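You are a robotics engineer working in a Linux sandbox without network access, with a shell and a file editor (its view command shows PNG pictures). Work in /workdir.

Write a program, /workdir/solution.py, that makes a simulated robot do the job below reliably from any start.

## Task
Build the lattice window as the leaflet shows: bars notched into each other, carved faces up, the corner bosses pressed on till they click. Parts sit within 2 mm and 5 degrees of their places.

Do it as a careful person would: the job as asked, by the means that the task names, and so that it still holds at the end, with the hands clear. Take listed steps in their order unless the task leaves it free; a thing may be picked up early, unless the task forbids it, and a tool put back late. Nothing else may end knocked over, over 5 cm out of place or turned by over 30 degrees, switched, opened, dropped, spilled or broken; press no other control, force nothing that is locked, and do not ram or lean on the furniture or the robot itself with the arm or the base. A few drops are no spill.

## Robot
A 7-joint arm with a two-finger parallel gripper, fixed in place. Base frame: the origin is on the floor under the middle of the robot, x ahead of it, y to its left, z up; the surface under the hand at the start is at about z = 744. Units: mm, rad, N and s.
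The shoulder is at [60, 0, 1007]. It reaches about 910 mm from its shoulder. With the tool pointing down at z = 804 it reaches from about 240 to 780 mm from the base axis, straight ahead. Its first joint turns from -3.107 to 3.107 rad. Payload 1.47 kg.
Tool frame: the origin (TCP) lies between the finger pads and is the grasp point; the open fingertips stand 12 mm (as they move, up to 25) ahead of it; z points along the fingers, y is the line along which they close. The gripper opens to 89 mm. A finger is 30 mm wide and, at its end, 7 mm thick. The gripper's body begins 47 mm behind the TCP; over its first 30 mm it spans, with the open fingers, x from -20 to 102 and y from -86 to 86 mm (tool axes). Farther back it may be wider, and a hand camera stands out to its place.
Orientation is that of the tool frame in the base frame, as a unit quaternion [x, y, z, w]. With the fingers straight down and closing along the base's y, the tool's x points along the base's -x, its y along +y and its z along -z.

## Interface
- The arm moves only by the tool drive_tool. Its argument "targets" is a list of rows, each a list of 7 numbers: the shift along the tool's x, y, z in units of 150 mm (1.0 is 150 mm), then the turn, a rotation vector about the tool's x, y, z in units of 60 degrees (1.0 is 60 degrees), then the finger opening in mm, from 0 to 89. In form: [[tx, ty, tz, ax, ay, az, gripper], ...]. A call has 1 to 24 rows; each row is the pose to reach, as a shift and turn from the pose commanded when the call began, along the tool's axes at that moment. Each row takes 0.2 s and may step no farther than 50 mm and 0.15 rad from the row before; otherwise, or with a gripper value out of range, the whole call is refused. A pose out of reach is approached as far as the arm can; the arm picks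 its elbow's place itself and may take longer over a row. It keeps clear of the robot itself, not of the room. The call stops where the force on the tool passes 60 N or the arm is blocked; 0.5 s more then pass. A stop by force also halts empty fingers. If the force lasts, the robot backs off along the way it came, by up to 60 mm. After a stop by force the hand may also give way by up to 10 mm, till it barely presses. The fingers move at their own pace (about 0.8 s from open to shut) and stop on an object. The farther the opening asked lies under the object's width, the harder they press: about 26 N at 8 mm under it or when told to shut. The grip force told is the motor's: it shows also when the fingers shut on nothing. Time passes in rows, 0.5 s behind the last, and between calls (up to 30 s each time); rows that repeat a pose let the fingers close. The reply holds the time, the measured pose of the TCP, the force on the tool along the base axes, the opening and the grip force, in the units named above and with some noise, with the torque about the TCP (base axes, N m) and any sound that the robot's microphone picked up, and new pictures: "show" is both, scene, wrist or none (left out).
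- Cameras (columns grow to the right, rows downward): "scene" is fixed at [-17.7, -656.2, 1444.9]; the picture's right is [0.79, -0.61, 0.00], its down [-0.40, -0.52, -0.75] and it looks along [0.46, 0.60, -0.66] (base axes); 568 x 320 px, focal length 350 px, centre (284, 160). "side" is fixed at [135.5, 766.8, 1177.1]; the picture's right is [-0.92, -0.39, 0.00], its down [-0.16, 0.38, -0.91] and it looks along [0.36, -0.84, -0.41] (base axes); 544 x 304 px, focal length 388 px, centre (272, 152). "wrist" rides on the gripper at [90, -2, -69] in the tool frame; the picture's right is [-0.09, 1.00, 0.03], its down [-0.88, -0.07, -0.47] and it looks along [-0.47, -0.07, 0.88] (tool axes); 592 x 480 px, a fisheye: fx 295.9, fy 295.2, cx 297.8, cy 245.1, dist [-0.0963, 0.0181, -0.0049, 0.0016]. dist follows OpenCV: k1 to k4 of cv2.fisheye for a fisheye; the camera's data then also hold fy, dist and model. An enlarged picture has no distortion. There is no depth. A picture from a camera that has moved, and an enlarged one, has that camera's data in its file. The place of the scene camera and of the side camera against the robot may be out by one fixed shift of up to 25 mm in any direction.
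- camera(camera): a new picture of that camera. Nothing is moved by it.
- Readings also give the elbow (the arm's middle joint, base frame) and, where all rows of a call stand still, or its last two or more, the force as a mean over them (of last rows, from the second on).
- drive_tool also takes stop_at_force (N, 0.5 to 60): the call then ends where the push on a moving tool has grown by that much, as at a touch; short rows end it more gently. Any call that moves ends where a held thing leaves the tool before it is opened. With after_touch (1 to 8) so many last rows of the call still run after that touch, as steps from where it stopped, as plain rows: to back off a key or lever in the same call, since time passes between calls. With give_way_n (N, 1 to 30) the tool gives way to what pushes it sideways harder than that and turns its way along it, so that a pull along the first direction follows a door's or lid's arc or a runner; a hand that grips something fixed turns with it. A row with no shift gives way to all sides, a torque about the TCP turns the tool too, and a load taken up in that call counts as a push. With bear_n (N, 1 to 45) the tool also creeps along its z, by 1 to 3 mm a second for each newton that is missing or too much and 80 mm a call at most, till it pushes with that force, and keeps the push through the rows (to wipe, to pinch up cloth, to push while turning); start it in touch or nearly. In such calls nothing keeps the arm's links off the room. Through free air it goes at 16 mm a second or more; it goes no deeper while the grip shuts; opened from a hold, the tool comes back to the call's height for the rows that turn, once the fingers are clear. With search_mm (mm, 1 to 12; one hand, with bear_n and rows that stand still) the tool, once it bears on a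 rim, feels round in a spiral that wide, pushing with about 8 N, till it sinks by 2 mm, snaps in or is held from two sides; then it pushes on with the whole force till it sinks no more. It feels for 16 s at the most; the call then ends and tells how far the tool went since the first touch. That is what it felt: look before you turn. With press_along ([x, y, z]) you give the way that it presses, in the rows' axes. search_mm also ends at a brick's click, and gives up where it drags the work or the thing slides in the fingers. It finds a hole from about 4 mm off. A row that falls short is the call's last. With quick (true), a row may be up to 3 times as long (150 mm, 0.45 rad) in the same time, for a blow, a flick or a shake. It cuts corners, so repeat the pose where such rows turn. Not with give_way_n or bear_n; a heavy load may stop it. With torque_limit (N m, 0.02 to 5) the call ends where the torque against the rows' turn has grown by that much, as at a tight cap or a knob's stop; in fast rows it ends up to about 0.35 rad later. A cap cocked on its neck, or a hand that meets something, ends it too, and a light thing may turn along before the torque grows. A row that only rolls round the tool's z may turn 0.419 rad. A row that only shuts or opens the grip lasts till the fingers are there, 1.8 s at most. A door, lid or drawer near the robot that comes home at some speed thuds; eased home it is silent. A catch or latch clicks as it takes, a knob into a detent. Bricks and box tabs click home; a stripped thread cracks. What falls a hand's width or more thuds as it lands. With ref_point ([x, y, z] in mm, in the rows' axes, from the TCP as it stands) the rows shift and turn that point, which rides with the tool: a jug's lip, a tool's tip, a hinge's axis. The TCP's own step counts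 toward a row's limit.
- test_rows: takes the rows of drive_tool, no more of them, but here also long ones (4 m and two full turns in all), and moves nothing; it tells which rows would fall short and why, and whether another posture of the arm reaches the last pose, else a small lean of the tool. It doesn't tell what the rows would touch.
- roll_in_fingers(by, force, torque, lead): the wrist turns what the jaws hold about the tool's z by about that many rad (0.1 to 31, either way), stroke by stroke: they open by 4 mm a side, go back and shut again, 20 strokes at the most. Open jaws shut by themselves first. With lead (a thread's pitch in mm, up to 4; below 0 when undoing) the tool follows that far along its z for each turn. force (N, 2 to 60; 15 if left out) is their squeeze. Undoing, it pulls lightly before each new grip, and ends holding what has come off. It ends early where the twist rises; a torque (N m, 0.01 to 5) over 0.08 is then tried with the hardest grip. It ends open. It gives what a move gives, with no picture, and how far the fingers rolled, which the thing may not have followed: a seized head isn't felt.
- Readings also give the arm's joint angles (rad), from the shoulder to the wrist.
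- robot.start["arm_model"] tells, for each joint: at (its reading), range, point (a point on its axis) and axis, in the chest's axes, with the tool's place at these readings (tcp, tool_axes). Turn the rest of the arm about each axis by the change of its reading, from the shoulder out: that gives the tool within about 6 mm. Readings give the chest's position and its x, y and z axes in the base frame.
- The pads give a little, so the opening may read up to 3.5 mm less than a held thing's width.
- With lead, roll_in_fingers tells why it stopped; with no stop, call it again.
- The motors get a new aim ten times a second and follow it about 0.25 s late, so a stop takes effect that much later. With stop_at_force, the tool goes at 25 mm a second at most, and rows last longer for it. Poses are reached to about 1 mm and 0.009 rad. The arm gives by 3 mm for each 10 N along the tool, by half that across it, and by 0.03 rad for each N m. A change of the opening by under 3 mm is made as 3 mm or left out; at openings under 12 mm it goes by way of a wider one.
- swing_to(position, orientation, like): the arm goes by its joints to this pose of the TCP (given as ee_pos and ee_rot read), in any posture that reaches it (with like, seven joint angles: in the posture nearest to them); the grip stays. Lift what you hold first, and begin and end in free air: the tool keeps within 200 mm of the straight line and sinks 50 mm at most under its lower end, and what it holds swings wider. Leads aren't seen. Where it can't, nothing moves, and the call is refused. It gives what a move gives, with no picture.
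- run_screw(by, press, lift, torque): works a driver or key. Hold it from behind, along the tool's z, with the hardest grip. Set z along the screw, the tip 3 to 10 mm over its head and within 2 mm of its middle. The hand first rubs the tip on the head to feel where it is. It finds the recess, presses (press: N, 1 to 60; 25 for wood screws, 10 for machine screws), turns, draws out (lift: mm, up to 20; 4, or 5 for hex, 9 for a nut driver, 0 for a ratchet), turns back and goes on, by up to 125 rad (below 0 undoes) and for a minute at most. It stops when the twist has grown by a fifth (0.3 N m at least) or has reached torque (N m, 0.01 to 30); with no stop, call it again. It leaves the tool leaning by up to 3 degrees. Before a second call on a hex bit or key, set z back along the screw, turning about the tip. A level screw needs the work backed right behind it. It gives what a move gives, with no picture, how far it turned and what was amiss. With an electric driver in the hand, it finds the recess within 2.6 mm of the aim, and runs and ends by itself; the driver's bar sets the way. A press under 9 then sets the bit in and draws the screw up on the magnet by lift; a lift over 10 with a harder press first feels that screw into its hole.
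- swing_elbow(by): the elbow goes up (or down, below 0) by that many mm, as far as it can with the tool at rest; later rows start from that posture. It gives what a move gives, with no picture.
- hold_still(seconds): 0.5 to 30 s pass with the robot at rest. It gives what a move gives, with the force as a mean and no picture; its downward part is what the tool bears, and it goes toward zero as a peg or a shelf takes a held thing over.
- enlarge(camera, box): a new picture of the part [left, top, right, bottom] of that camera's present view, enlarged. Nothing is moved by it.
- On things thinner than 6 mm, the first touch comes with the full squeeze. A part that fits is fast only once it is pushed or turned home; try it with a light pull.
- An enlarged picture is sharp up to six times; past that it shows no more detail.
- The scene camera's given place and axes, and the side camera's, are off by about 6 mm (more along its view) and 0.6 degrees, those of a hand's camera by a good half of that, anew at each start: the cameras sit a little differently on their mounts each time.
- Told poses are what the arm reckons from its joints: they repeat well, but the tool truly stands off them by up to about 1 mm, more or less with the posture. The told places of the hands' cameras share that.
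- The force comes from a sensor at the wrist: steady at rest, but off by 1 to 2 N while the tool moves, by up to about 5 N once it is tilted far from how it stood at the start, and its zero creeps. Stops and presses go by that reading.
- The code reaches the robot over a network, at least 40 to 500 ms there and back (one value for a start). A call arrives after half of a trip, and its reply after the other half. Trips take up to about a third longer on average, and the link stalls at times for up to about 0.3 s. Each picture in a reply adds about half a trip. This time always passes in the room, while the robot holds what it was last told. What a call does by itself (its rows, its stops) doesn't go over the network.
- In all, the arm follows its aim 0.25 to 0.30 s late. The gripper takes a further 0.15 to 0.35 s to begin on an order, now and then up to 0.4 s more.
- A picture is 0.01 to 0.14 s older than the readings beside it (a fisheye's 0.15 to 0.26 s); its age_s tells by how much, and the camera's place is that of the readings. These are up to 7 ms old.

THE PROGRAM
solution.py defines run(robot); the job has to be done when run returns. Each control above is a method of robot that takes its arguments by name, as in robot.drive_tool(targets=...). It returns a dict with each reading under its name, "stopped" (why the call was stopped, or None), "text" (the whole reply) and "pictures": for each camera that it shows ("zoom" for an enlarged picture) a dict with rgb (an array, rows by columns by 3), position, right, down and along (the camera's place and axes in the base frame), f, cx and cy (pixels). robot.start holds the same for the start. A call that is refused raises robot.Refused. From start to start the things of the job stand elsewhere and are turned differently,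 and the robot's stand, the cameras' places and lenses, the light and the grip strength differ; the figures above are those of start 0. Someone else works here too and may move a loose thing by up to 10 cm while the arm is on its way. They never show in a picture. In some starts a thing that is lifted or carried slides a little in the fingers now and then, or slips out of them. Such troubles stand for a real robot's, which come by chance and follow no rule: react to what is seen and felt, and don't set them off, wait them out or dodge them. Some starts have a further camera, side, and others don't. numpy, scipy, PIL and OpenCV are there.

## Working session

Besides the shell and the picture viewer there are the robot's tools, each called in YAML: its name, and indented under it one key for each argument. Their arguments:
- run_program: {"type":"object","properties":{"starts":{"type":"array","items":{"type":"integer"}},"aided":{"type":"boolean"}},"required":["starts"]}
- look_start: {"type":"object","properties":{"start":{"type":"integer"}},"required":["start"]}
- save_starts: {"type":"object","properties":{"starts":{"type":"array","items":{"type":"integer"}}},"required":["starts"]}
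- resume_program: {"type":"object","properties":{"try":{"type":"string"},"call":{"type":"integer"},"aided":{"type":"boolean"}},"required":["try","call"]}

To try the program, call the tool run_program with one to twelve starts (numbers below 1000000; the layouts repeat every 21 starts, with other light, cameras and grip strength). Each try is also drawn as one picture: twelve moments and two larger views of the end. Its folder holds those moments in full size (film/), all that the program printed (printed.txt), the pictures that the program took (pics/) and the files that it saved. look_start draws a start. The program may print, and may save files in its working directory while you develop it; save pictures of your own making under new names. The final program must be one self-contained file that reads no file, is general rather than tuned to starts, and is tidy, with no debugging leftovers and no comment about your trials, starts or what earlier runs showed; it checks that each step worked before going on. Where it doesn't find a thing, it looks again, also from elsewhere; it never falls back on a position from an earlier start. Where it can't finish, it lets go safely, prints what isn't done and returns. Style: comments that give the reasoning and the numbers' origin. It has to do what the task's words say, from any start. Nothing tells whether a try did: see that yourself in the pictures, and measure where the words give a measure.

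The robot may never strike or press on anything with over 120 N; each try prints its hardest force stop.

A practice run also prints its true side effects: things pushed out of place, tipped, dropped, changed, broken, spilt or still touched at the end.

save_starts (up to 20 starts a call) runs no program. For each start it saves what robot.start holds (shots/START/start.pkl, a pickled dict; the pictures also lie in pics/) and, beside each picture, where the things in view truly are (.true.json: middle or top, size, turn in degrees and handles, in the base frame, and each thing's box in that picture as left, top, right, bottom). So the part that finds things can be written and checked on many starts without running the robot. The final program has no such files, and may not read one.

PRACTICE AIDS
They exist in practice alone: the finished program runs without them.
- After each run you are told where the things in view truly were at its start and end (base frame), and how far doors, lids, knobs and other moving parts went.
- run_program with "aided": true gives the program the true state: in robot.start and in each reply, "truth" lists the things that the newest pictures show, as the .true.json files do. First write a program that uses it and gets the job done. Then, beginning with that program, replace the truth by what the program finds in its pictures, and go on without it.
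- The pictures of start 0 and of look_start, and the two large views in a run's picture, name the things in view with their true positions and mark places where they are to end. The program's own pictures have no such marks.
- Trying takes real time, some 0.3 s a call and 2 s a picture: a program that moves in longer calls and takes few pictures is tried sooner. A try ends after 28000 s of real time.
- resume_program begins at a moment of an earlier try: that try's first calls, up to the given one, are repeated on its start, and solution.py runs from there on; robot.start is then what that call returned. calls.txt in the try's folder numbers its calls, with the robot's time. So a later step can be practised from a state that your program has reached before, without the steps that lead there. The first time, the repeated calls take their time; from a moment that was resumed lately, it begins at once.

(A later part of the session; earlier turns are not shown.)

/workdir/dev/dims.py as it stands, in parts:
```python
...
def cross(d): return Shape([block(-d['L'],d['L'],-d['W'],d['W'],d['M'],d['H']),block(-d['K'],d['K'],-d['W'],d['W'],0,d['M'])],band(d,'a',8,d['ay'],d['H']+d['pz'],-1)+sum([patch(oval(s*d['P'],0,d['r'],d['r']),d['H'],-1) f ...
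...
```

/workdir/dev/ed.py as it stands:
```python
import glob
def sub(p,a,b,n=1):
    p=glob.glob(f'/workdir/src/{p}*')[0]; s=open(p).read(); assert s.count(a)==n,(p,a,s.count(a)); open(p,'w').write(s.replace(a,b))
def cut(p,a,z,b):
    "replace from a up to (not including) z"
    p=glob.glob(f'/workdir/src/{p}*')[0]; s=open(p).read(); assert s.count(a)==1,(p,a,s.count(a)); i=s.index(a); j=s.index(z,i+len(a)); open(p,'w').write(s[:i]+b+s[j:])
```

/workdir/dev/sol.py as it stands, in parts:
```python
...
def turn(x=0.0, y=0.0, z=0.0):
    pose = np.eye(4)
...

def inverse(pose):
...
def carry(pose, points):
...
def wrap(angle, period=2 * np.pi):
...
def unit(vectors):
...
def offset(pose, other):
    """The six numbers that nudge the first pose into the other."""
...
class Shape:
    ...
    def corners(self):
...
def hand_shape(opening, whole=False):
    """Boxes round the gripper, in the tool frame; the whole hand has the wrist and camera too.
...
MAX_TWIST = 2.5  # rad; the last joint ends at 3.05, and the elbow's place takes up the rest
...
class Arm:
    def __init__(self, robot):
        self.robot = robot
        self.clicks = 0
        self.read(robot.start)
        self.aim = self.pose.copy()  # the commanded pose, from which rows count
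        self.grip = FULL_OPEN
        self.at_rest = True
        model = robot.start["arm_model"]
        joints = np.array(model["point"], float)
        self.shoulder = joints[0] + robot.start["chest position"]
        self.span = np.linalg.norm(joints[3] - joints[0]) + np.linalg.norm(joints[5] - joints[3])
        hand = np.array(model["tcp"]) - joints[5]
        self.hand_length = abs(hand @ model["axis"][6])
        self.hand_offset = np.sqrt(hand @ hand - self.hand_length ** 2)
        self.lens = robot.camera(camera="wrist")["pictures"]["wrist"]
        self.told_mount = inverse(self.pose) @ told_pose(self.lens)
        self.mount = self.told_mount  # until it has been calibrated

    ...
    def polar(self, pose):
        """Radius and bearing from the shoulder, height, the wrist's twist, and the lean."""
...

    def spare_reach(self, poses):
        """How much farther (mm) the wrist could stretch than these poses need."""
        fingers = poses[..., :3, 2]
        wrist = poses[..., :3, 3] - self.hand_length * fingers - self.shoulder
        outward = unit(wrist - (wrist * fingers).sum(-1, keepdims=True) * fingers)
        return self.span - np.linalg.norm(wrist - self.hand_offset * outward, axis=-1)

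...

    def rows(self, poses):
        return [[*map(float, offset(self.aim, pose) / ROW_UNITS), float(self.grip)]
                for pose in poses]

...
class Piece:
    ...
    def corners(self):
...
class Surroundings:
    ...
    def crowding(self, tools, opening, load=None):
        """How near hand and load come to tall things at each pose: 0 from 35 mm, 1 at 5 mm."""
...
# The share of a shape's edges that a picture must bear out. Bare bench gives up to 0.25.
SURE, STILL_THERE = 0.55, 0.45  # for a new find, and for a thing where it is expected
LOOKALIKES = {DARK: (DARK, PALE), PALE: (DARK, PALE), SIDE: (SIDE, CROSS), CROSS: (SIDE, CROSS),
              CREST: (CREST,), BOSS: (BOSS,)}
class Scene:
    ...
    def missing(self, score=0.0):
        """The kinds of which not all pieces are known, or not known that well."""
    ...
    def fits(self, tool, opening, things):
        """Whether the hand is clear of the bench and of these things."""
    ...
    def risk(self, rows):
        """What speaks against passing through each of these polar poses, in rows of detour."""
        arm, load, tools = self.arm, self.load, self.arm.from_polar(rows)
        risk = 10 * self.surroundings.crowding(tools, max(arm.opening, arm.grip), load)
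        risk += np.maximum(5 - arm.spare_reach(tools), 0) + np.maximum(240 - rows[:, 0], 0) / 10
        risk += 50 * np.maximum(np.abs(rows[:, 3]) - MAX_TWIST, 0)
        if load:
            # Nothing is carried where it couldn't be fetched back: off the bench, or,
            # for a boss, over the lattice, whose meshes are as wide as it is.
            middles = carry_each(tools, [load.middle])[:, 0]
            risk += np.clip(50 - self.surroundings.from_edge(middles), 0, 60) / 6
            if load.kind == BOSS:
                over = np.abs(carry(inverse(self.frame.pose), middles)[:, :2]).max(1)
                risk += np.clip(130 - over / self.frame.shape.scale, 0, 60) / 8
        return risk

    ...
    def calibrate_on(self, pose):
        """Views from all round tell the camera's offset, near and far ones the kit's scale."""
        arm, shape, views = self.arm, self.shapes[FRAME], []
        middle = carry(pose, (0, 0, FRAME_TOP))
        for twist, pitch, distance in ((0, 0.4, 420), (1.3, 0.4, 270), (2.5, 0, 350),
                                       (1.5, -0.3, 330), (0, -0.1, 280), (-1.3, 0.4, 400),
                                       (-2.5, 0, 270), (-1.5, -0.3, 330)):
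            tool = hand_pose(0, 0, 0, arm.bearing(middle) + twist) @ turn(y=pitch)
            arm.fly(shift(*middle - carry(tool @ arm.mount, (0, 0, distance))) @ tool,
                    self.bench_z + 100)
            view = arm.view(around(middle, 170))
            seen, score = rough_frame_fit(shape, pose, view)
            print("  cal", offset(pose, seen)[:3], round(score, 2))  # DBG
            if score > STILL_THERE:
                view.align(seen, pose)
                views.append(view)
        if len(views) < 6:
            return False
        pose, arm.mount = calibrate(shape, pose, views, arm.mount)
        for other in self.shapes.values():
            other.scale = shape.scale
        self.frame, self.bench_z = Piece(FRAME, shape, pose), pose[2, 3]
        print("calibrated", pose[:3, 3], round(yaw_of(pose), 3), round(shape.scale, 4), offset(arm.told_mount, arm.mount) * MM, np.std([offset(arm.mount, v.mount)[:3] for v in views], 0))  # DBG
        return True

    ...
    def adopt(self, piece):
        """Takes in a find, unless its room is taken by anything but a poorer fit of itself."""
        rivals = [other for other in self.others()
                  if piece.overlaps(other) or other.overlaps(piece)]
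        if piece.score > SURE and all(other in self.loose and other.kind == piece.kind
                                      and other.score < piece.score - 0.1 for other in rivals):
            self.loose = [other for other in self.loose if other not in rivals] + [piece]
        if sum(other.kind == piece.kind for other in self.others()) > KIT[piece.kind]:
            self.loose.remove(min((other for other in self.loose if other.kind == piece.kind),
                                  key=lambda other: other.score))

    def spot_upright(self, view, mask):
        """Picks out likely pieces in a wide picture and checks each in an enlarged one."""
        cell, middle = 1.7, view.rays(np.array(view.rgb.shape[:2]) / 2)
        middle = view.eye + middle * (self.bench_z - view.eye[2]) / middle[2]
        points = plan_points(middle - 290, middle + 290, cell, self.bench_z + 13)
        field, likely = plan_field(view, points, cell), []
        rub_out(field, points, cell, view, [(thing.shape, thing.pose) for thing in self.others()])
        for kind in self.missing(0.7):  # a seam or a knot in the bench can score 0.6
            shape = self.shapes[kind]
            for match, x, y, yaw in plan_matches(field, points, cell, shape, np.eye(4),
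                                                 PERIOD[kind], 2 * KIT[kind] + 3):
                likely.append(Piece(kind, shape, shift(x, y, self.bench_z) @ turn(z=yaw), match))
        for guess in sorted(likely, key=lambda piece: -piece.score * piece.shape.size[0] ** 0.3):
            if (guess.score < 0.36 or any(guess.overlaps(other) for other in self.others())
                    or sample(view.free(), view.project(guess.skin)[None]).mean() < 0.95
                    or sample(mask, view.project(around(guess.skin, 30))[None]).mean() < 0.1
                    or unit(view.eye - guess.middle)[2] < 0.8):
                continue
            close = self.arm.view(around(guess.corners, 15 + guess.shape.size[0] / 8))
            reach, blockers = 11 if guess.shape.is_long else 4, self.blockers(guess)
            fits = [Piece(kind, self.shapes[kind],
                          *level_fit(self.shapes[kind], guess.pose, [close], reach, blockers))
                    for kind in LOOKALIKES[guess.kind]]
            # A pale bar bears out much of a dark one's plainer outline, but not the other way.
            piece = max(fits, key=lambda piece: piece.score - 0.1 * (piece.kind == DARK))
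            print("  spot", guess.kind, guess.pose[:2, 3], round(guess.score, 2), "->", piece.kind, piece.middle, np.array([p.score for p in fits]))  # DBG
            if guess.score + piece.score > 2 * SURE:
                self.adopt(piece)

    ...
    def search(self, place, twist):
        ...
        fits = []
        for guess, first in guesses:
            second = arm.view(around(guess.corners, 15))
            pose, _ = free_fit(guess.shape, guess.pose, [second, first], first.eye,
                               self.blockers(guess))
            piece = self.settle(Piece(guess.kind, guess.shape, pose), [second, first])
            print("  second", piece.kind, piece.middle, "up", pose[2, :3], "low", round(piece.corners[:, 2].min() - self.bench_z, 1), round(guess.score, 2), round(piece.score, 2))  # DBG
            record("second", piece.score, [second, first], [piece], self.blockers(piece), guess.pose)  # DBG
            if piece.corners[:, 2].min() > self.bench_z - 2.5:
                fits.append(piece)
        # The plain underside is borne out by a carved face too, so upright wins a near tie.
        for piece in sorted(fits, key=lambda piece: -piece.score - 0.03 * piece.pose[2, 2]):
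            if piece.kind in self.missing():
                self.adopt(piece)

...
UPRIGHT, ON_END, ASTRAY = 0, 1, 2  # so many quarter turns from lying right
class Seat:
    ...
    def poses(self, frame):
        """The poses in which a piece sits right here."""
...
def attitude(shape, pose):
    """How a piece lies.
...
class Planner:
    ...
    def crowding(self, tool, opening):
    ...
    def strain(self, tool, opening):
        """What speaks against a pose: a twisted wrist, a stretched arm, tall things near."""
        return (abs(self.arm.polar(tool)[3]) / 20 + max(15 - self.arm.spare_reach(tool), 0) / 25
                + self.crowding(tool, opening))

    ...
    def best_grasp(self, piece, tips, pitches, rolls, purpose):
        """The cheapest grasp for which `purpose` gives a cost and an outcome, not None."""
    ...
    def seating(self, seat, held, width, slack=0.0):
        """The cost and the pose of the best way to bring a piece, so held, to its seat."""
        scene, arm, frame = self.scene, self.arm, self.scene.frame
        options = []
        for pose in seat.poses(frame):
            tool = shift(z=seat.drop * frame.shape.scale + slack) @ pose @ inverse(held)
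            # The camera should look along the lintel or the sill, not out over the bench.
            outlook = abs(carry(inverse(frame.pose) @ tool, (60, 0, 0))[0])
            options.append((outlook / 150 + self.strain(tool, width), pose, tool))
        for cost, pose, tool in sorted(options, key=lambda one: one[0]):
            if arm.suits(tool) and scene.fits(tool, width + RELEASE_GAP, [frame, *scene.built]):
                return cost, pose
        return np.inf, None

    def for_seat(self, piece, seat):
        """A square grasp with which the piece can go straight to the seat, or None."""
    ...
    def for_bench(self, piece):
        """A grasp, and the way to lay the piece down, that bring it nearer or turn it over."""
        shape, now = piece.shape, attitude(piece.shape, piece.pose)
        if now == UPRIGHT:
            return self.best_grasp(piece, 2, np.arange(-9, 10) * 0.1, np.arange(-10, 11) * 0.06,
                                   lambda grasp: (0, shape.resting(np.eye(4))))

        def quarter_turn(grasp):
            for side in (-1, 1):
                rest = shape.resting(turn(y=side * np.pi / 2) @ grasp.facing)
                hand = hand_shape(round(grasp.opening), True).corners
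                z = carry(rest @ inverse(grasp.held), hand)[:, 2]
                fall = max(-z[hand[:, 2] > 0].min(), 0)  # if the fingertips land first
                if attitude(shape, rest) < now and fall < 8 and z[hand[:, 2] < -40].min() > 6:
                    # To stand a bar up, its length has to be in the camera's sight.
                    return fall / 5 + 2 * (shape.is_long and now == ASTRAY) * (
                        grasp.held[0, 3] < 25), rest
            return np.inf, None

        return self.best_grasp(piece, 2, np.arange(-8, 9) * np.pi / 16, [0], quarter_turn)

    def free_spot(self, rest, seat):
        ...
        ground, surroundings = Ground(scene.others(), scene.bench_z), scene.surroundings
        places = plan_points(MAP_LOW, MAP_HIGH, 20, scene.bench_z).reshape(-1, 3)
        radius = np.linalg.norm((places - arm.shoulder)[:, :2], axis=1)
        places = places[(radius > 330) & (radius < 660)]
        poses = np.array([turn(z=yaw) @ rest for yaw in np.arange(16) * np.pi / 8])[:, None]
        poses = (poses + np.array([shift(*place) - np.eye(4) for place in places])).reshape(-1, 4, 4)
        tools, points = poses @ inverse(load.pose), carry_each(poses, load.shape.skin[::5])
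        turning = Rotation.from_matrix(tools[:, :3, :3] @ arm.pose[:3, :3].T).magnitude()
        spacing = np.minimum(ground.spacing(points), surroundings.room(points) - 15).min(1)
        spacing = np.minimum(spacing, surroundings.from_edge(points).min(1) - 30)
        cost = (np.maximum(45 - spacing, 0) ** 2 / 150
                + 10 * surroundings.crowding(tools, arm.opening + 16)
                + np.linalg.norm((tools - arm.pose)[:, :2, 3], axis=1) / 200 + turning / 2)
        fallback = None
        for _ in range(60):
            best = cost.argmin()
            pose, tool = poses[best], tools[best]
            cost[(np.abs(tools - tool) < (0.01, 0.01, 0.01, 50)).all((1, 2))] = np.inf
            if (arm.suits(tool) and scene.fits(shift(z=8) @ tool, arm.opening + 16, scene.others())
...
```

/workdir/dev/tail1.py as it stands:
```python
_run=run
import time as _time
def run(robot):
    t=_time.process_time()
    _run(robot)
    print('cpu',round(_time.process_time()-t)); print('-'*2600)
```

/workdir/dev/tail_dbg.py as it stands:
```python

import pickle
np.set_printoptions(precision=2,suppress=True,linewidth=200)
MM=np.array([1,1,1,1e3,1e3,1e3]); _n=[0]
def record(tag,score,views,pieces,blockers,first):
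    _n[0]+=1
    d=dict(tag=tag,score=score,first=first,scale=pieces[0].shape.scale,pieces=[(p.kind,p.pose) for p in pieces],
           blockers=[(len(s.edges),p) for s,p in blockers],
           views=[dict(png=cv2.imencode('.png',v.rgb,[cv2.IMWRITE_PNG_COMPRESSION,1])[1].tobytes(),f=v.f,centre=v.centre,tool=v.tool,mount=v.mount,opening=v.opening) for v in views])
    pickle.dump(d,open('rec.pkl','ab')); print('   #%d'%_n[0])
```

```bash
cd /workdir
python3 - <<'E'
import glob,re,numpy as np
T=[];F=[]
for f in sorted(glob.glob('runs/0[12][3-9]_*/printed.txt')):
    L=[l for l in open(f) if not l.startswith('   ')]
    sec=[]
    for i,l in enumerate(L):
        m=re.match(r'  second ([a-z ]+) \[([^\]]*)\].* low (\S+) (\S+) (\S+)',l)
        if m: sec.append((m[1],np.array(m[2].split(),float),float(m[3]),float(m[5])))
        m=re.match(r'PICK ([a-z ]+) \[([^\]]*)\]',l)
        if m:
            p=np.array(m[2].split(),float); c=[s for s in sec if s[0]==m[1] and np.linalg.norm(s[1]-p)<1.5]
            sec=[s for s in sec if not any(s is x for x in c)]
            if c:
                ok=not any('no longer' in x for x in L[i+1:i+4]); b=max(c,key=lambda s:s[3]); (T if ok else F).append((b[3],m[1][:4],b[2]))
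print('T',sorted(T)); print('F',sorted(F))
E
grep -h "^  put" runs/02[345]*/printed.txt | sed 's/.*\] \[//' | tr -d ']' | awk '{print $3,$5,$6,$7}' | tr '\n' ';'
```

```text
T [(0.58, 'pale', -0.0), (0.65, 'cres', 0.1), (0.68, 'dark', -0.0), (0.69, 'dark', -0.0), (0.71, 'dark', -0.0), (0.72, 'boss', 0.0), (0.73, 'pale', -0.0), (0.74, 'dark', -1.8), (0.74, 'dark', 0.5), (0.75, 'boss', -2.4), (0.75, 'dark', -0.0), (0.75, 'dark', -0.0), (0.75, 'dark', -0.0), (0.77, 'boss', 0.3), (0.77, 'pale', -0.0), (0.78, 'pale', -0.0), (0.79, 'cres', -0.0), (0.79, 'dark', -0.0), (0.8, 'boss', 0.0), (0.81, 'cres', -2.4), (0.81, 'dark', -0.0), (0.82, 'dark', -0.0), (0.83, 'dark', -0.1), (0.83, 'dark', -0.0), (0.86, 'cres', -1.1), (0.86, 'pale', -0.0), (0.87, 'cres', -0.0), (0.87, 'pale', 0.1), (0.88, 'cros', -0.0), (0.88, 'dark', -0.0), (0.9, 'pale', -0.1), (0.92, 'boss', 0.0), (0.92, 'boss', -0.0), (0.92, 'cros', -0.0), (0.93, 'cros', -0.0), (0.95, 'pale', -0.1), (0.95, 'side', -0.9), (0.97, 'pale', -0.1), (0.97, 'pale', 0.0)]
F [(0.57, 'dark', 21.1), (0.8, 'pale', -0.2), (0.88, 'dark', -0.0)]
-0.59 2.83 0.42 -2.54;0.47 0.67 0.28 -1.56;0.55 0.8 0.7 -2.09;0.04 0.56 0.53 -1.58;-0.21 0.3 0.74 -0.71;0.12 0.38 0.56 -1.4;0.36 0.19 0.56 -1.27;0.1 0.14 1.17 -2.49;-0.44 0.4 0.93 0.1;-0.17 0.34 0.26 -0.27;0.16 0.05 0.65 -0.81;0.49 0.57 0.48 -1.67;0.25 0.13 0.26 -0.61;-0.2 0.18 0.72 0.02;0.15 1.52 0.61 -2.29;0.54 -0.14 0.51 -0.99;-0.12 0.74 0.14 -0.76;0.2 0.77 0.6 1.15;-0.59 -1.01 -0.03 1.6;-0.23 0.82 0.37 -1.06;0.77 -2.07 2.14 3.06;0.48 -1.4 1.75 2.51;-0.24 -0.97 1.84 -0.69;-2.54 0.83 0.43 1.09;0.04 2.21 1.47 -3.06;0.29 1.55 0.98 -2.77;
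```

```bash
cd /workdir/dev && python3 - <<'E'
from ed import *
sub('40_','''        self.span = np.linalg.norm(joints[3] - joints[0]) + np.linalg.norm(joints[5] - joints[3])
''','''        self.upper_arm, self.forearm = np.linalg.norm(np.diff(joints[[0, 3, 5]], axis=0), axis=1)
''')
cut('40_','    def spare_reach(self','    def rows(self','''    def wrist(self, poses):
        """Where the wrist is for these poses, as seen from the shoulder."""
        fingers = poses[..., :3, 2]
        behind = poses[..., :3, 3] - self.hand_length * fingers - self.shoulder
        return behind - self.hand_offset * unit(np.cross(np.cross(fingers, behind), fingers))

    def spare_reach(self, poses):
        """How much farther (mm) the wrist could stretch than these poses need."""
        return self.upper_arm + self.forearm - np.linalg.norm(self.wrist(poses), axis=-1)

    def cramp(self, poses, twists):
        """How near (0: not at all, 1: too near) the wrist's joints come to trouble.

        A hand leant out as far as the forearm's line makes the forearm spin to its
        end stop; a hand leant sideways adds to the last joint's turn.
        """
        wrist, fingers = self.wrist(poses), poses[..., :3, 2]
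        span = np.linalg.norm(wrist, axis=-1, keepdims=True)
        dip = np.arccos(np.clip((span ** 2 + self.forearm ** 2 - self.upper_arm ** 2)
                                / (2 * span * self.forearm), -1, 1))  # with the elbow uppermost
        left = unit(np.cross((0, 0, 1), wrist))
        forearm = (np.cos(dip) * wrist + np.sin(dip) * np.cross(left, wrist)) / span
        hinge = np.cross(forearm, fingers)
        last = np.arctan2((hinge * poses[..., :3, 0]).sum(-1), -(hinge * poses[..., :3, 1]).sum(-1))
        bend = (hinge * left).sum(-1)
        return (np.clip(0.2 - bend, 0, 0.4) * 2
                + np.maximum(np.abs(twists + wrap(last - twists, np.pi)) - MAX_TWIST, 0) / 0.3)

    def suits(self, pose):
        """Whether the pose is in reach, clear of the robot and off the wrist's end stops."""
        radius, _, _, twist = self.polar(pose)[:4]
        return (self.spare_reach(pose) > 5 and radius > 200 and abs(twist) < MAX_TWIST
                and self.cramp(pose, twist) < 1)

''')
sub('60_','''        risk += 50 * np.maximum(np.abs(rows[:, 3]) - MAX_TWIST, 0)
''','''        risk += 10 * arm.cramp(tools, rows[:, 3])
''')
sub('60_','''        if score > STILL_THERE:
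            piece.pose, piece.score = pose, score
        else:
            self.loose.remove(piece)
        return score > STILL_THERE
''','''        if score > (STILL_THERE if np.linalg.norm(offset(piece.pose, pose)[:3]) < 6 else CONVINCING):
            piece.pose, piece.score = pose, score
        else:
            self.loose.remove(piece)
        return piece in self.loose
''')
sub('60_','''SURE, STILL_THERE = 0.55, 0.45  # for a new find, and for a thing where it is expected
''','''STILL_THERE = 0.45  # for a thing where it is expected
LIKELY = 0.55  # for a new find
CONVINCING = 0.68  # a seam in the bench or the frame's carving can give 0.6
''')
sub('60_','piece.score > SURE and','piece.score > LIKELY and')
sub('60_','2 * SURE','2 * LIKELY')
sub('60_','self.missing(0.7):  # a seam or a knot in the bench can score 0.6','self.missing(CONVINCING):')
sub('60_','''            if piece.corners[:, 2].min() > self.bench_z - 2.5:
                fits.append(piece)''','''            lowest = piece.corners[:, 2].min() - self.bench_z
            if abs(lowest) < 3 or (lowest > 0 and piece.score > CONVINCING):
                fits.append(piece)''')
sub('65_','''        return (abs(self.arm.polar(tool)[3]) / 20 + max(15 - self.arm.spare_reach(tool), 0) / 25
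                + self.crowding(tool, opening))''','''        arm, twist = self.arm, self.arm.polar(tool)[3]
        return (abs(twist) / 20 + 2 * arm.cramp(tool, twist)
                + max(15 - arm.spare_reach(tool), 0) / 25 + self.crowding(tool, opening))''')
cut('65_','''                hand = hand_shape(round(grasp.opening), True).corners''','''            return np.inf, None

        return self.best_grasp(piece, 2, np.arange(-8, 9)''','''                tool = rest @ inverse(grasp.held)
                lean = np.arccos(-tool[2, 2])
                # If the fingertips land first, the piece has that far to go by itself.
                fall = max(-carry(tool, hand_shape(round(grasp.opening)).corners)[:, 2].min(), 0)
                # To stand a bar up, its length has to be in the camera's sight.
                unseen = shape.is_long and now == ASTRAY and grasp.held[0, 3] < 15
                if attitude(shape, rest) < now and fall < 8 and lean < 1.05:
                    return fall / 5 + unseen + 4 * max(lean - np.pi / 4, 0), rest
''')
sub('65_','''        return self.best_grasp(piece, 2, np.arange(-8, 9) * np.pi / 16, [0], quarter_turn)''','''        # Half of the turn is made before the grip, so that the arm stays well over the bench.
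        return self.best_grasp(piece, 2, np.r_[-10:-5, 6:11] * np.pi / 32, [0], quarter_turn)''')
sub('65_','''                + 10 * surroundings.crowding(tools, arm.opening + 16)
''','''                + 10 * surroundings.crowding(tools, arm.opening + 16) + 4 * arm.cramp(tools, twists)
''')
sub('65_','''        spacing = np.minimum(ground.spacing''','''        twists = np.array([arm.polar(tool)[3] for tool in tools])
        spacing = np.minimum(ground.spacing''')
E
cd ..; ./build.sh dev/tail_dbg.py dev/tail_tip.py dev/tail1.py; cat dev/real.py | head -50; cat dev/dry.py
```

```text
# rebuild the surveyed scene of a run offline (cached)
from fake import *
import re
def _load(run,n):
    d=rundir((run,n)); t=open(d+'/printed.txt').read()
    v=[float(x) for x in re.findall(r'-?\d+\.?\d*(?:e-?\d+)?',re.search(r'calibrated(.*)',t)[1])]
    err=float(re.search(r'\ntouch (\S+)',t)[1])
    calls=[l.split() for l in open(d+'/calls.txt')]
    files=sorted(glob.glob(d+'/pics/*zoom.json'),key=lambda s:int(s.split('/')[-1].split('_')[0]))
    ov=[]
    for f in files:
        j=json.load(open(f))
        if j['position'][2]>v[2]+390 and (not ov or np.linalg.norm(np.subtract(j['position'],last))>50): ov.append(f); last=j['position']
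    k=len(re.findall(r'^frame ',t,re.M))
    ov=[f for f in ov if int(f.split('/')[-1].split('_')[0])>44+4*(k-1)][:10]
    return v,err,[load(f.replace('.json','.png')) for f in ov],t
def real(run,n):
    v,err,pics,t=_load(run,n)
    b=fake(n); sc=b.scene; arm=b.arm
    for S in sc.shapes.values(): S.scale=v[4]
    sc.bench_z=v[2]+err; sc.frame.pose=shift(v[0],v[1],sc.bench_z)@turn(z=v[3])
    for p in sc.loose: p.pose[2,3]=sc.bench_z
    for m in re.findall(r'-> boss \[(.*?)\] \[(.*?)\]',t):
        x=np.array(m[0].split(),float)
        if float(m[1])>.55 and sc.frame.gap(x[None])[0]>5 and all(np.linalg.norm(p.middle-x)>10 for p in sc.loose): sc.loose.append(Piece(BOSS,sc.shapes[BOSS],shift(x[0],x[1],sc.bench_z)))
    arm.mount=shift(z=-err)@nudged(arm.told_mount,np.array(v[5:11])/[1,1,1,1e3,1e3,1e3])
    views=[View(p,told_pose(p)@inverse(arm.told_mount),arm.mount,89) for p in pics]
    spots=carry(sc.frame.pose,plan_points((-500,-100),(500,230),15,0).reshape(-1,3))
    masks=[bench_mask(w,sc.bench_z,spots[:,:2]) for w in views]
    sc.surroundings=Surroundings(views,[m.copy() for m in masks],sc.others(),find_leaflet(sc.frame,views),sc.bench_z)
    b.views,b.masks=views,masks
    return b
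def cached(n):
    f=f'/tmp/real{n}.pkl'
    if not os.path.exists(f):
        b=real(RUNS[n],n); b.pic=hull_pic(b,(200,-800),(1100,750),4.5); del b.views,b.masks; pickle.dump(b,open(f,'wb'))
    return pickle.load(open(f,'rb'))
RUNS={0:13,13:14,8:14,1:15,2:15,3:15,9:17,16:17,4:17,5:17,6:18,7:18,10:18,11:18,12:18,14:18}
def hull_pic(b,low=(450,-500),high=(1050,350),cell=1.5):
    sc=b.scene; im=mosaic(b.views,sc.bench_z,low,high,cell); P=plan_points(low,high,cell,sc.bench_z)
    for h,c in ((5,(0,255,0)),(80,(0,255,255)),(160,(0,0,255)),(240,(255,0,255))):
        m=np.uint8(sc.surroundings.room(P+(0,0,h))<0.5)
        cv2.drawContours(im,cv2.findContours(m,cv2.RETR_LIST,cv2.CHAIN_APPROX_NONE)[0],-1,c,1)
    cv2.drawContours(im,cv2.findContours(np.uint8(sc.surroundings.from_edge(P)>5),cv2.RETR_LIST,cv2.CHAIN_APPROX_NONE)[0],-1,(255,255,255),1)
    return im
if __name__=='__main__':
    save('/tmp/m.png',mont([cached(n).pic for n in map(int,sys.argv[1:])],8))
from real import *
import sol,io,contextlib
def dry(b,tag):
    sc,arm,pl=b.scene,b.arm,b.planner; rows=[0]; worst=[0]; out=[]
    def drive(poses,**k):
        P=[arm.aim]+list(poses)
        for a,c in zip(P,P[1:]):
            o=offset(a,c); assert np.linalg.norm(o[:3])<49 and np.linalg.norm(o[3:])<.148,o
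        c=sc.surroundings.crowding(np.array(P),arm.opening,sc.load); worst[0]=max(worst[0],c.max())
        if os.environ.get('V') and c.max()>.55:
            k=c.argmax(); B=np.array(hand_balls(arm.opening))
            print(tag,sc.load and sc.load.kind,c.round(1),P[k][:3,3],arm.polar(P[k])[3:],(sc.surroundings.room(carry(P[k],B[:,:3]))-B[:,3]).round(),file=sys.stderr)
        rows[0]+=len(poses); arm.aim=arm.pose=poses[-1]; arm.joints=np.r_[0,0,0,0,0,0,-arm.polar(arm.pose)[3]]; arm.opening=arm.grip
    arm.drive=drive; arm.aim=arm.pose=arm.from_polar([(650,-.85,sc.bench_z+350,0,-.3,-.26)])[0]; arm.joints*=0
    t0=time.time()
    while b.open_seats():
        seats=[s for s in b.open_seats() if s.kind==b.open_seats()[0].kind]
        if not [p for p in sc.loose if p.kind==seats[0].kind]: break
        for tr in range(4):
            p=b.choose(seats[0].kind); seat=min(seats,key=lambda s:s.miss(p,sc.frame)); worst[0]=0
            g,rest=pl.for_seat(p,seat),None
            if g is None: g,rest=pl.for_bench(p)
            if g is None: out.append(f'NOGRASP {p.kind} {p.middle[:2].round()}'); sc.loose.remove(p); seat.piece=p; break
            tool=p.pose@inverse(g.held); arm.grip=g.opening; at=p.middle[:2].round()
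            with contextlib.redirect_stdout(io.StringIO()):
                sc.go(sc.vantage(p.middle,tool,150+.5*p.shape.size[0])); sc.go(tool@shift(z=-35)); w0=worst[0]; arm.move(tool); arm.grip=arm.opening=b.width=g.width
                cg=pl.crowding(tool,g.opening); worst[0]=0
                sc.loose.remove(p); sc.load=Piece(p.kind,p.shape,g.held)
                if rest is None:
                    p.pose=pl.seating(seat,g.held,g.width)[1]; sc.go(shift(z=30)@p.pose@inverse(g.held)); sc.load=None; sc.built.append(p); seat.piece=p
                    for back,up in((5,45),(75,75)): sc.go(b.over_seat(p,seat)@shift(-back,0,-up))
                else:
                    arm.move(shift(z=25)@arm.aim); p.pose=pl.free_spot(rest,seat); sc.go(shift(z=22)@p.pose@inverse(g.held)); sc.load=None; sc.loose.append(p)
            if rest is not None or max(w0,cg,worst[0])>.3: out.append(f"{p.kind} {at} "+(f"{g.text.split(' cost')[0]} -> {p.middle[:2].round()} " if rest is not None else '')+f"[{w0:.1f} {cg:.1f} {worst[0]:.1f}]")
            if seat.piece: break
        else: out.append('STUCK'); seat.piece=p; sc.loose.remove(p)
    print(tag,rows[0],f'{time.time()-t0:.0f}s',' | '.join(out).replace(' roll 0.00','').replace(' spare 12',''),flush=True)
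if __name__=='__main__':
    for n in map(int,sys.argv[1:]):
        with contextlib.redirect_stdout(io.StringIO()): b=cached(n)
        dry(b,n)
```

```bash
cd /workdir; ls; wc -l src/*.py; cat build.sh
```

```text
build.sh
dev
pics
runs
shots
solution.py
src
start0
   215 src/10_geom.py
   116 src/20_parts.py
   206 src/30_vision.py
   134 src/35_search.py
   280 src/40_arm.py
   178 src/50_bench.py
   154 src/55_room.py
   379 src/60_scene.py
   218 src/65_plan.py
   340 src/70_build.py
  2220 total
#!/bin/sh
cd /workdir; cat src/[0-9]*.py "$@" > solution.py; cat src/[0-9]*.py > dev/sol.py; python3 -m py_compile solution.py; rm -rf __pycache__
```

```bash
cd /workdir; cat src/40_arm.py
```

```text
# ----------------------------------------------------------------------------
# The arm
# ----------------------------------------------------------------------------

FULL_OPEN = 89.0
FINGERS_DOWN = turn(x=np.pi)  # with the tool's x, the camera's side, along the base's x
ROW_UNITS = np.r_[[150.0] * 3, [np.pi / 3] * 3]
MAX_ROWS = 24
ROW_TURN = 0.13  # rad; a row may turn by 0.15
MAX_TWIST = 2.5  # rad; the last joint ends at 3.05, and the elbow's place takes up the rest


class Setback(Exception):
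    """A step didn't work out; the text says what was seen or felt."""


def hand_pose(x, y, z, yaw, lean=(0.0, 0.0)):
    """Fingers down and the camera toward `yaw`, then leant by a level rotation vector."""
    return shift(x, y, z) @ turn(*lean) @ turn(z=yaw) @ FINGERS_DOWN


def lean_of(up):
    """The level rotation vector that takes the vertical into this direction."""
    return unit(np.array([-up[1], up[0]])) * np.arccos(np.clip(up[2], -1, 1))


def at_height(pose, z):
    return shift(z=z - pose[2, 3]) @ pose


def leg_rows(corners, pace):
    """How many rows each leg between polar corners (see Arm.polar) takes."""
    out, swing, up, twist, *lean = np.moveaxis(np.diff(corners, axis=-2), -1, 0)
    radius = np.maximum(corners[..., 1:, 0], corners[..., :-1, 0])
    angle = np.maximum(abs(swing + twist), abs(twist)) + np.hypot(*lean)
    return np.maximum(np.linalg.norm([out, swing * radius, up], axis=0) / pace, angle / ROW_TURN)


class Arm:
    def __init__(self, robot):
        self.robot = robot
        self.clicks = 0
        self.read(robot.start)
        self.aim = self.pose.copy()  # the commanded pose, from which rows count
        self.grip = FULL_OPEN
        self.at_rest = True
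        model = robot.start["arm_model"]
        joints = np.array(model["point"], float)
        self.shoulder = joints[0] + robot.start["chest position"]
        self.upper_arm, self.forearm = np.linalg.norm(np.diff(joints[[0, 3, 5]], axis=0), axis=1)
        hand = np.array(model["tcp"]) - joints[5]
        self.hand_length = abs(hand @ model["axis"][6])
        self.hand_offset = np.sqrt(hand @ hand - self.hand_length ** 2)
        self.lens = robot.camera(camera="wrist")["pictures"]["wrist"]
        self.told_mount = inverse(self.pose) @ told_pose(self.lens)
        self.mount = self.told_mount  # until it has been calibrated

    def read(self, reply):
        self.pose = shift(*reply["ee_pos"])
        self.pose[:3, :3] = Rotation.from_quat(reply["ee_rot"]).as_matrix()
        self.force = np.array(reply["wrist_force"], float)
        self.opening = reply["opening"]
        self.joints = np.array(reply["joint angles"], float)
        self.clicks += any(word in str(reply.get("heard")) for word in ("snap", "click"))
        if reply.get("heard"): print("   heard", reply["heard"], self.force)  # DBG
        self.reply = reply
        return reply["stopped"]

    def bearing(self, point):
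        return np.arctan2(point[1] - self.shoulder[1], point[0] - self.shoulder[0])

    def polar(self, pose):
        """Radius and bearing from the shoulder, height, the wrist's twist, and the lean."""
        bearing, lean = self.bearing(pose[:3, 3]), lean_of(-pose[:3, 2])
        twist = wrap(yaw_of(turn(*-lean) @ pose) - bearing)
        return np.r_[np.linalg.norm((pose[:3, 3] - self.shoulder)[:2]), bearing, pose[2, 3],
                     twist, lean]

    def from_polar(self, rows):
        """The poses for rows of those six numbers."""
        radius, bearing, z, twist, *lean = np.array(rows, float).T
        poses = np.tile(np.eye(4), (len(z), 1, 1))
        poses[:, :3, :3] = (Rotation.from_rotvec(np.column_stack([*lean, 0 * z])).as_matrix()
                            @ Rotation.from_rotvec(np.outer(bearing + twist, (0, 0, 1))).as_matrix())
        poses[:, :3, 3] = np.column_stack([radius * np.cos(bearing), radius * np.sin(bearing), z])
        return shift(*self.shoulder[:2]) @ poses @ FINGERS_DOWN

    def polar_aim(self):
        """The present aim in those terms, its twist counted as the last joint counts it."""
        now = self.polar(self.aim)
        now[3] = wrap(now[3] + self.joints[6]) - self.joints[6]
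        return now

    def wrist(self, poses):
        """Where the wrist is for these poses, as seen from the shoulder."""
        fingers = poses[..., :3, 2]
        behind = poses[..., :3, 3] - self.hand_length * fingers - self.shoulder
        return behind - self.hand_offset * unit(np.cross(np.cross(fingers, behind), fingers))

    def spare_reach(self, poses):
        """How much farther (mm) the wrist could stretch than these poses need."""
        return self.upper_arm + self.forearm - np.linalg.norm(self.wrist(poses), axis=-1)

    def cramp(self, poses, twists):
        """How near (0: not at all, 1: too near) the wrist's joints come to trouble.

        A hand leant out as far as the forearm's line makes the forearm spin to its
        end stop; a hand leant sideways adds to the last joint's turn.
        """
        wrist, fingers = self.wrist(poses), poses[..., :3, 2]
        span = np.linalg.norm(wrist, axis=-1, keepdims=True)
        dip = np.arccos(np.clip((span ** 2 + self.forearm ** 2 - self.upper_arm ** 2)
                                / (2 * span * self.forearm), -1, 1))  # with the elbow uppermost
        left = unit(np.cross((0, 0, 1), wrist))
        forearm = (np.cos(dip) * wrist + np.sin(dip) * np.cross(left, wrist)) / span
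        hinge = np.cross(forearm, fingers)
        last = np.arctan2((hinge * poses[..., :3, 0]).sum(-1), -(hinge * poses[..., :3, 1]).sum(-1))
        bend = (hinge * left).sum(-1)
        return (np.clip(0.2 - bend, 0, 0.4) * 2
                + np.maximum(np.abs(twists + wrap(last - twists, np.pi)) - MAX_TWIST, 0) / 0.3)

    def suits(self, pose):
        """Whether the pose is in reach, clear of the robot and off the wrist's end stops."""
        radius, _, _, twist = self.polar(pose)[:4]
        return (self.spare_reach(pose) > 5 and radius > 200 and abs(twist) < MAX_TWIST
                and self.cramp(pose, twist) < 1)

    def rows(self, poses):
        return [[*map(float, offset(self.aim, pose) / ROW_UNITS), float(self.grip)]
                for pose in poses]

    def can_reach(self, goal):
        """Asks the robot itself, for the way from here."""
        way = self.arc([self.polar_aim(), self.polar(goal)], 40)[::-1]
        rows = self.rows(way[::len(way) // 12 + 1][::-1])
        return "fall short" not in self.robot.test_rows(targets=rows)["text"]

    def is_off(self, pose):
        """Whether the tool stands off a pose, with no push to bend the arm that far."""
        miss = np.linalg.norm(offset(pose, self.pose) * (1, 1, 1, 100, 100, 100))
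        push = np.linalg.norm(self.force)
        return push < 8 and miss > 3 + 0.7 * push

    def drive(self, poses, **options):
        """One row for each pose. Returns whether a touch that was asked for ended the move."""
        self.at_rest = False
        while poses:
            some, poses = poses[:MAX_ROWS], poses[MAX_ROWS:]
            stopped = self.read(self.robot.drive_tool(targets=self.rows(some), **options))
            if stopped and "as was asked" in stopped:  # the aim then stays on the rows' line
                way = unit((some[-1] - self.aim)[:3, 3])
                self.aim = shift(*way * (way @ (self.pose - some[-1])[:3, 3])) @ some[-1]
                return True
            if stopped:
                self.aim = self.pose.copy()
                raise Setback(stopped)
            if self.is_off(some[-1]):
                # At a joint's end the arm falls short unannounced, and rows then count from there.
                print("   SHORT", offset(some[-1], self.pose) * MM, self.joints, self.force)  # DBG
                self.aim = self.pose.copy()
                poses = poses and self.line(self.aim, poses[0], 20) + poses[1:]
            else:  # in free air it stands at its aim, so the readings keep the reckoning true
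                trust = 0.25 if np.linalg.norm(self.force) < 2 else 0
                self.aim = nudged(some[-1], trust * offset(some[-1], self.pose))
        return False

    def line(self, start, goal, pace):
        """Poses along a straight way, `pace` mm apart at most."""
        way = offset(start, goal)
        count = int(max(np.linalg.norm(way[:3]) / pace, np.linalg.norm(way[3:]) / ROW_TURN)) + 1
        return [nudged(start, way * (k + 1) / count) for k in range(count)]

    def arc(self, corners, pace):
        """Poses round the shoulder, through these polar corners.

        In polar terms the wrist always turns the way that avoids its end stop.
        """
        marks = np.r_[0, np.cumsum(leg_rows(np.array(corners), pace) + 1e-6)]
        at = np.linspace(0, marks[-1], int(marks[-1]) + 2)[1:]
        return list(self.from_polar(np.column_stack([np.interp(at, marks, part)
                                                     for part in np.transpose(corners)])))

    def move(self, goal, pace=20.0):
        for _ in range(2):
            self.drive(self.line(self.aim, goal, pace))
            if not self.is_off(goal):
                return
        raise Setback("the arm can't get there")

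    def feel(self, goal, force, pace=1.5):
        """Moves toward the goal until the push has grown by `force` N. Returns whether it did."""
        return self.drive(self.line(self.aim, goal, pace), stop_at_force=force)

    def rub(self, middle, radius):
        """Circles level round a pose, so that what bears on a rim finds its way in."""
        self.drive([shift(radius * np.cos(angle), radius * np.sin(angle)) @ middle
                    for angle in np.linspace(0, 3 * np.pi, 16)] + [middle])

    def fly(self, goal, height):
        """Goes up to `height` at least, across, and down to the goal."""
        corners = np.repeat([self.polar_aim(), self.polar(goal)], 2, axis=0)
        corners[1:3, 2] = np.maximum(corners[1:3, 2], height)
        self.drive(self.arc(corners, 35))

    def raise_elbow(self):
        """Keeps the elbow, which sags to the side over many moves, well over the bench."""
        if abs(self.joints[2]) > 0.6:
            before = self.joints, self.pose, self.reply["elbow"]  # DBG
            with contextlib.suppress(self.robot.Refused):
                self.read(self.robot.swing_elbow(by=200))
                self.at_rest = False
            print("   elbow", before[0][:3], self.joints[:3], before[2], self.reply["elbow"], offset(before[1], self.pose)[:3], self.reply["stopped"])  # DBG

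    def straighten(self):
        """Brings back an elbow that has wandered to the side, or a forearm that has wound up."""
        if abs(self.joints[2]) > 0.9 or abs(self.joints[4]) > 2:
            _, bearing, _, twist = self.polar(self.pose)[:4]
            like = self.joints * (0, 1, 0, 1, 0, 1, 0) + (bearing, 0, 0, 0, 0, 0, -twist)
            print("straighten", self.joints)  # DBG
            try:
                self.read(self.robot.swing_to(position=self.reply["ee_pos"], like=like.tolist(),
                                              orientation=self.reply["ee_rot"]))
            except self.robot.Refused:
                return
            print("  ->", self.joints)  # DBG
            self.aim, self.at_rest = self.pose.copy(), False

    def home_in(self, goal, points, tolerance):
        """Moves until the readings put these points of the tool at the goal, level-wise.

        The joints are commanded in steps worth some 0.7 mm at the tool, but read
        finely. So the aim is varied until their steps happen to add up right.
        """
        target = goal
        for attempt in range(8):
            self.drive(self.line(self.aim, target, 6) + [target])
            miss = carry(self.pose, points) - carry(goal, points)
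            worst = max(np.abs(miss[:, :2]).max(), np.abs(miss[:, 2]).max() / 3)
            if worst < tolerance * (1 + attempt / 8):
                break
            target = nudged(goal, 0.5 * offset(goal, self.aim) + 0.6 * offset(self.pose, goal))
        print("   home", attempt, round(worst, 2))  # DBG
        if self.is_off(goal):
            raise Setback("the arm can't get there")

        self.grip = float(np.clip(opening, 0, FULL_OPEN))
        self.drive([self.aim] * 3)

    def rest(self):
        """Lets the arm settle, so that a picture, which is older, agrees with the readings."""
        if not self.at_rest:
            self.read(self.robot.hold_still(seconds=0.5))
            self.at_rest = True

    def fisheye_pixels(self, flat):
        """Where directions (x / z, y / z in the camera's axes) fall in the plain picture."""
        lens = self.lens
        angle = np.arctan(np.linalg.norm(flat, axis=-1, keepdims=True))
        bent = angle * np.polyval([*lens["dist"][::-1], 1], angle ** 2)
        return (lens["cx"], lens["cy"]) + unit(flat) * bent * (lens["f"], lens["fy"])

    def view(self, points):
        """An enlarged picture that takes in these points, as far as the lens allows."""
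        self.rest()
        local = carry(inverse(self.pose @ self.mount), points)
        flat = np.clip(local[:, :2] / np.maximum(local[:, 2:], 1), -1.05, 1.05)
        # No more than six times, and than 5 px a mm, which is as fine as the shapes are known.
        half = max(np.ptp(flat, axis=0).max() / 2, 0.17, 60 / max(local[:, 2].mean(), 60))
        middle = (flat.min(0) + flat.max(0)) / 2
        # A box is filled up to a square, so a flat one through the middle is enough.
        (left, v0), (right, v1) = self.fisheye_pixels(middle + [(-half, 0), (half, 0)])
        rows, columns = self.lens["rgb"].shape[:2]
        row = np.clip((v0 + v1) / 2, 13, rows - 13)
        box = [int(v) for v in (max(left, 0), row - 12, min(right + 1, columns), row + 12)]
        picture = self.robot.enlarge(camera="wrist", box=box)["pictures"]["zoom"]
        return View(picture, told_pose(picture) @ inverse(self.told_mount), self.mount,
                    self.opening)
```

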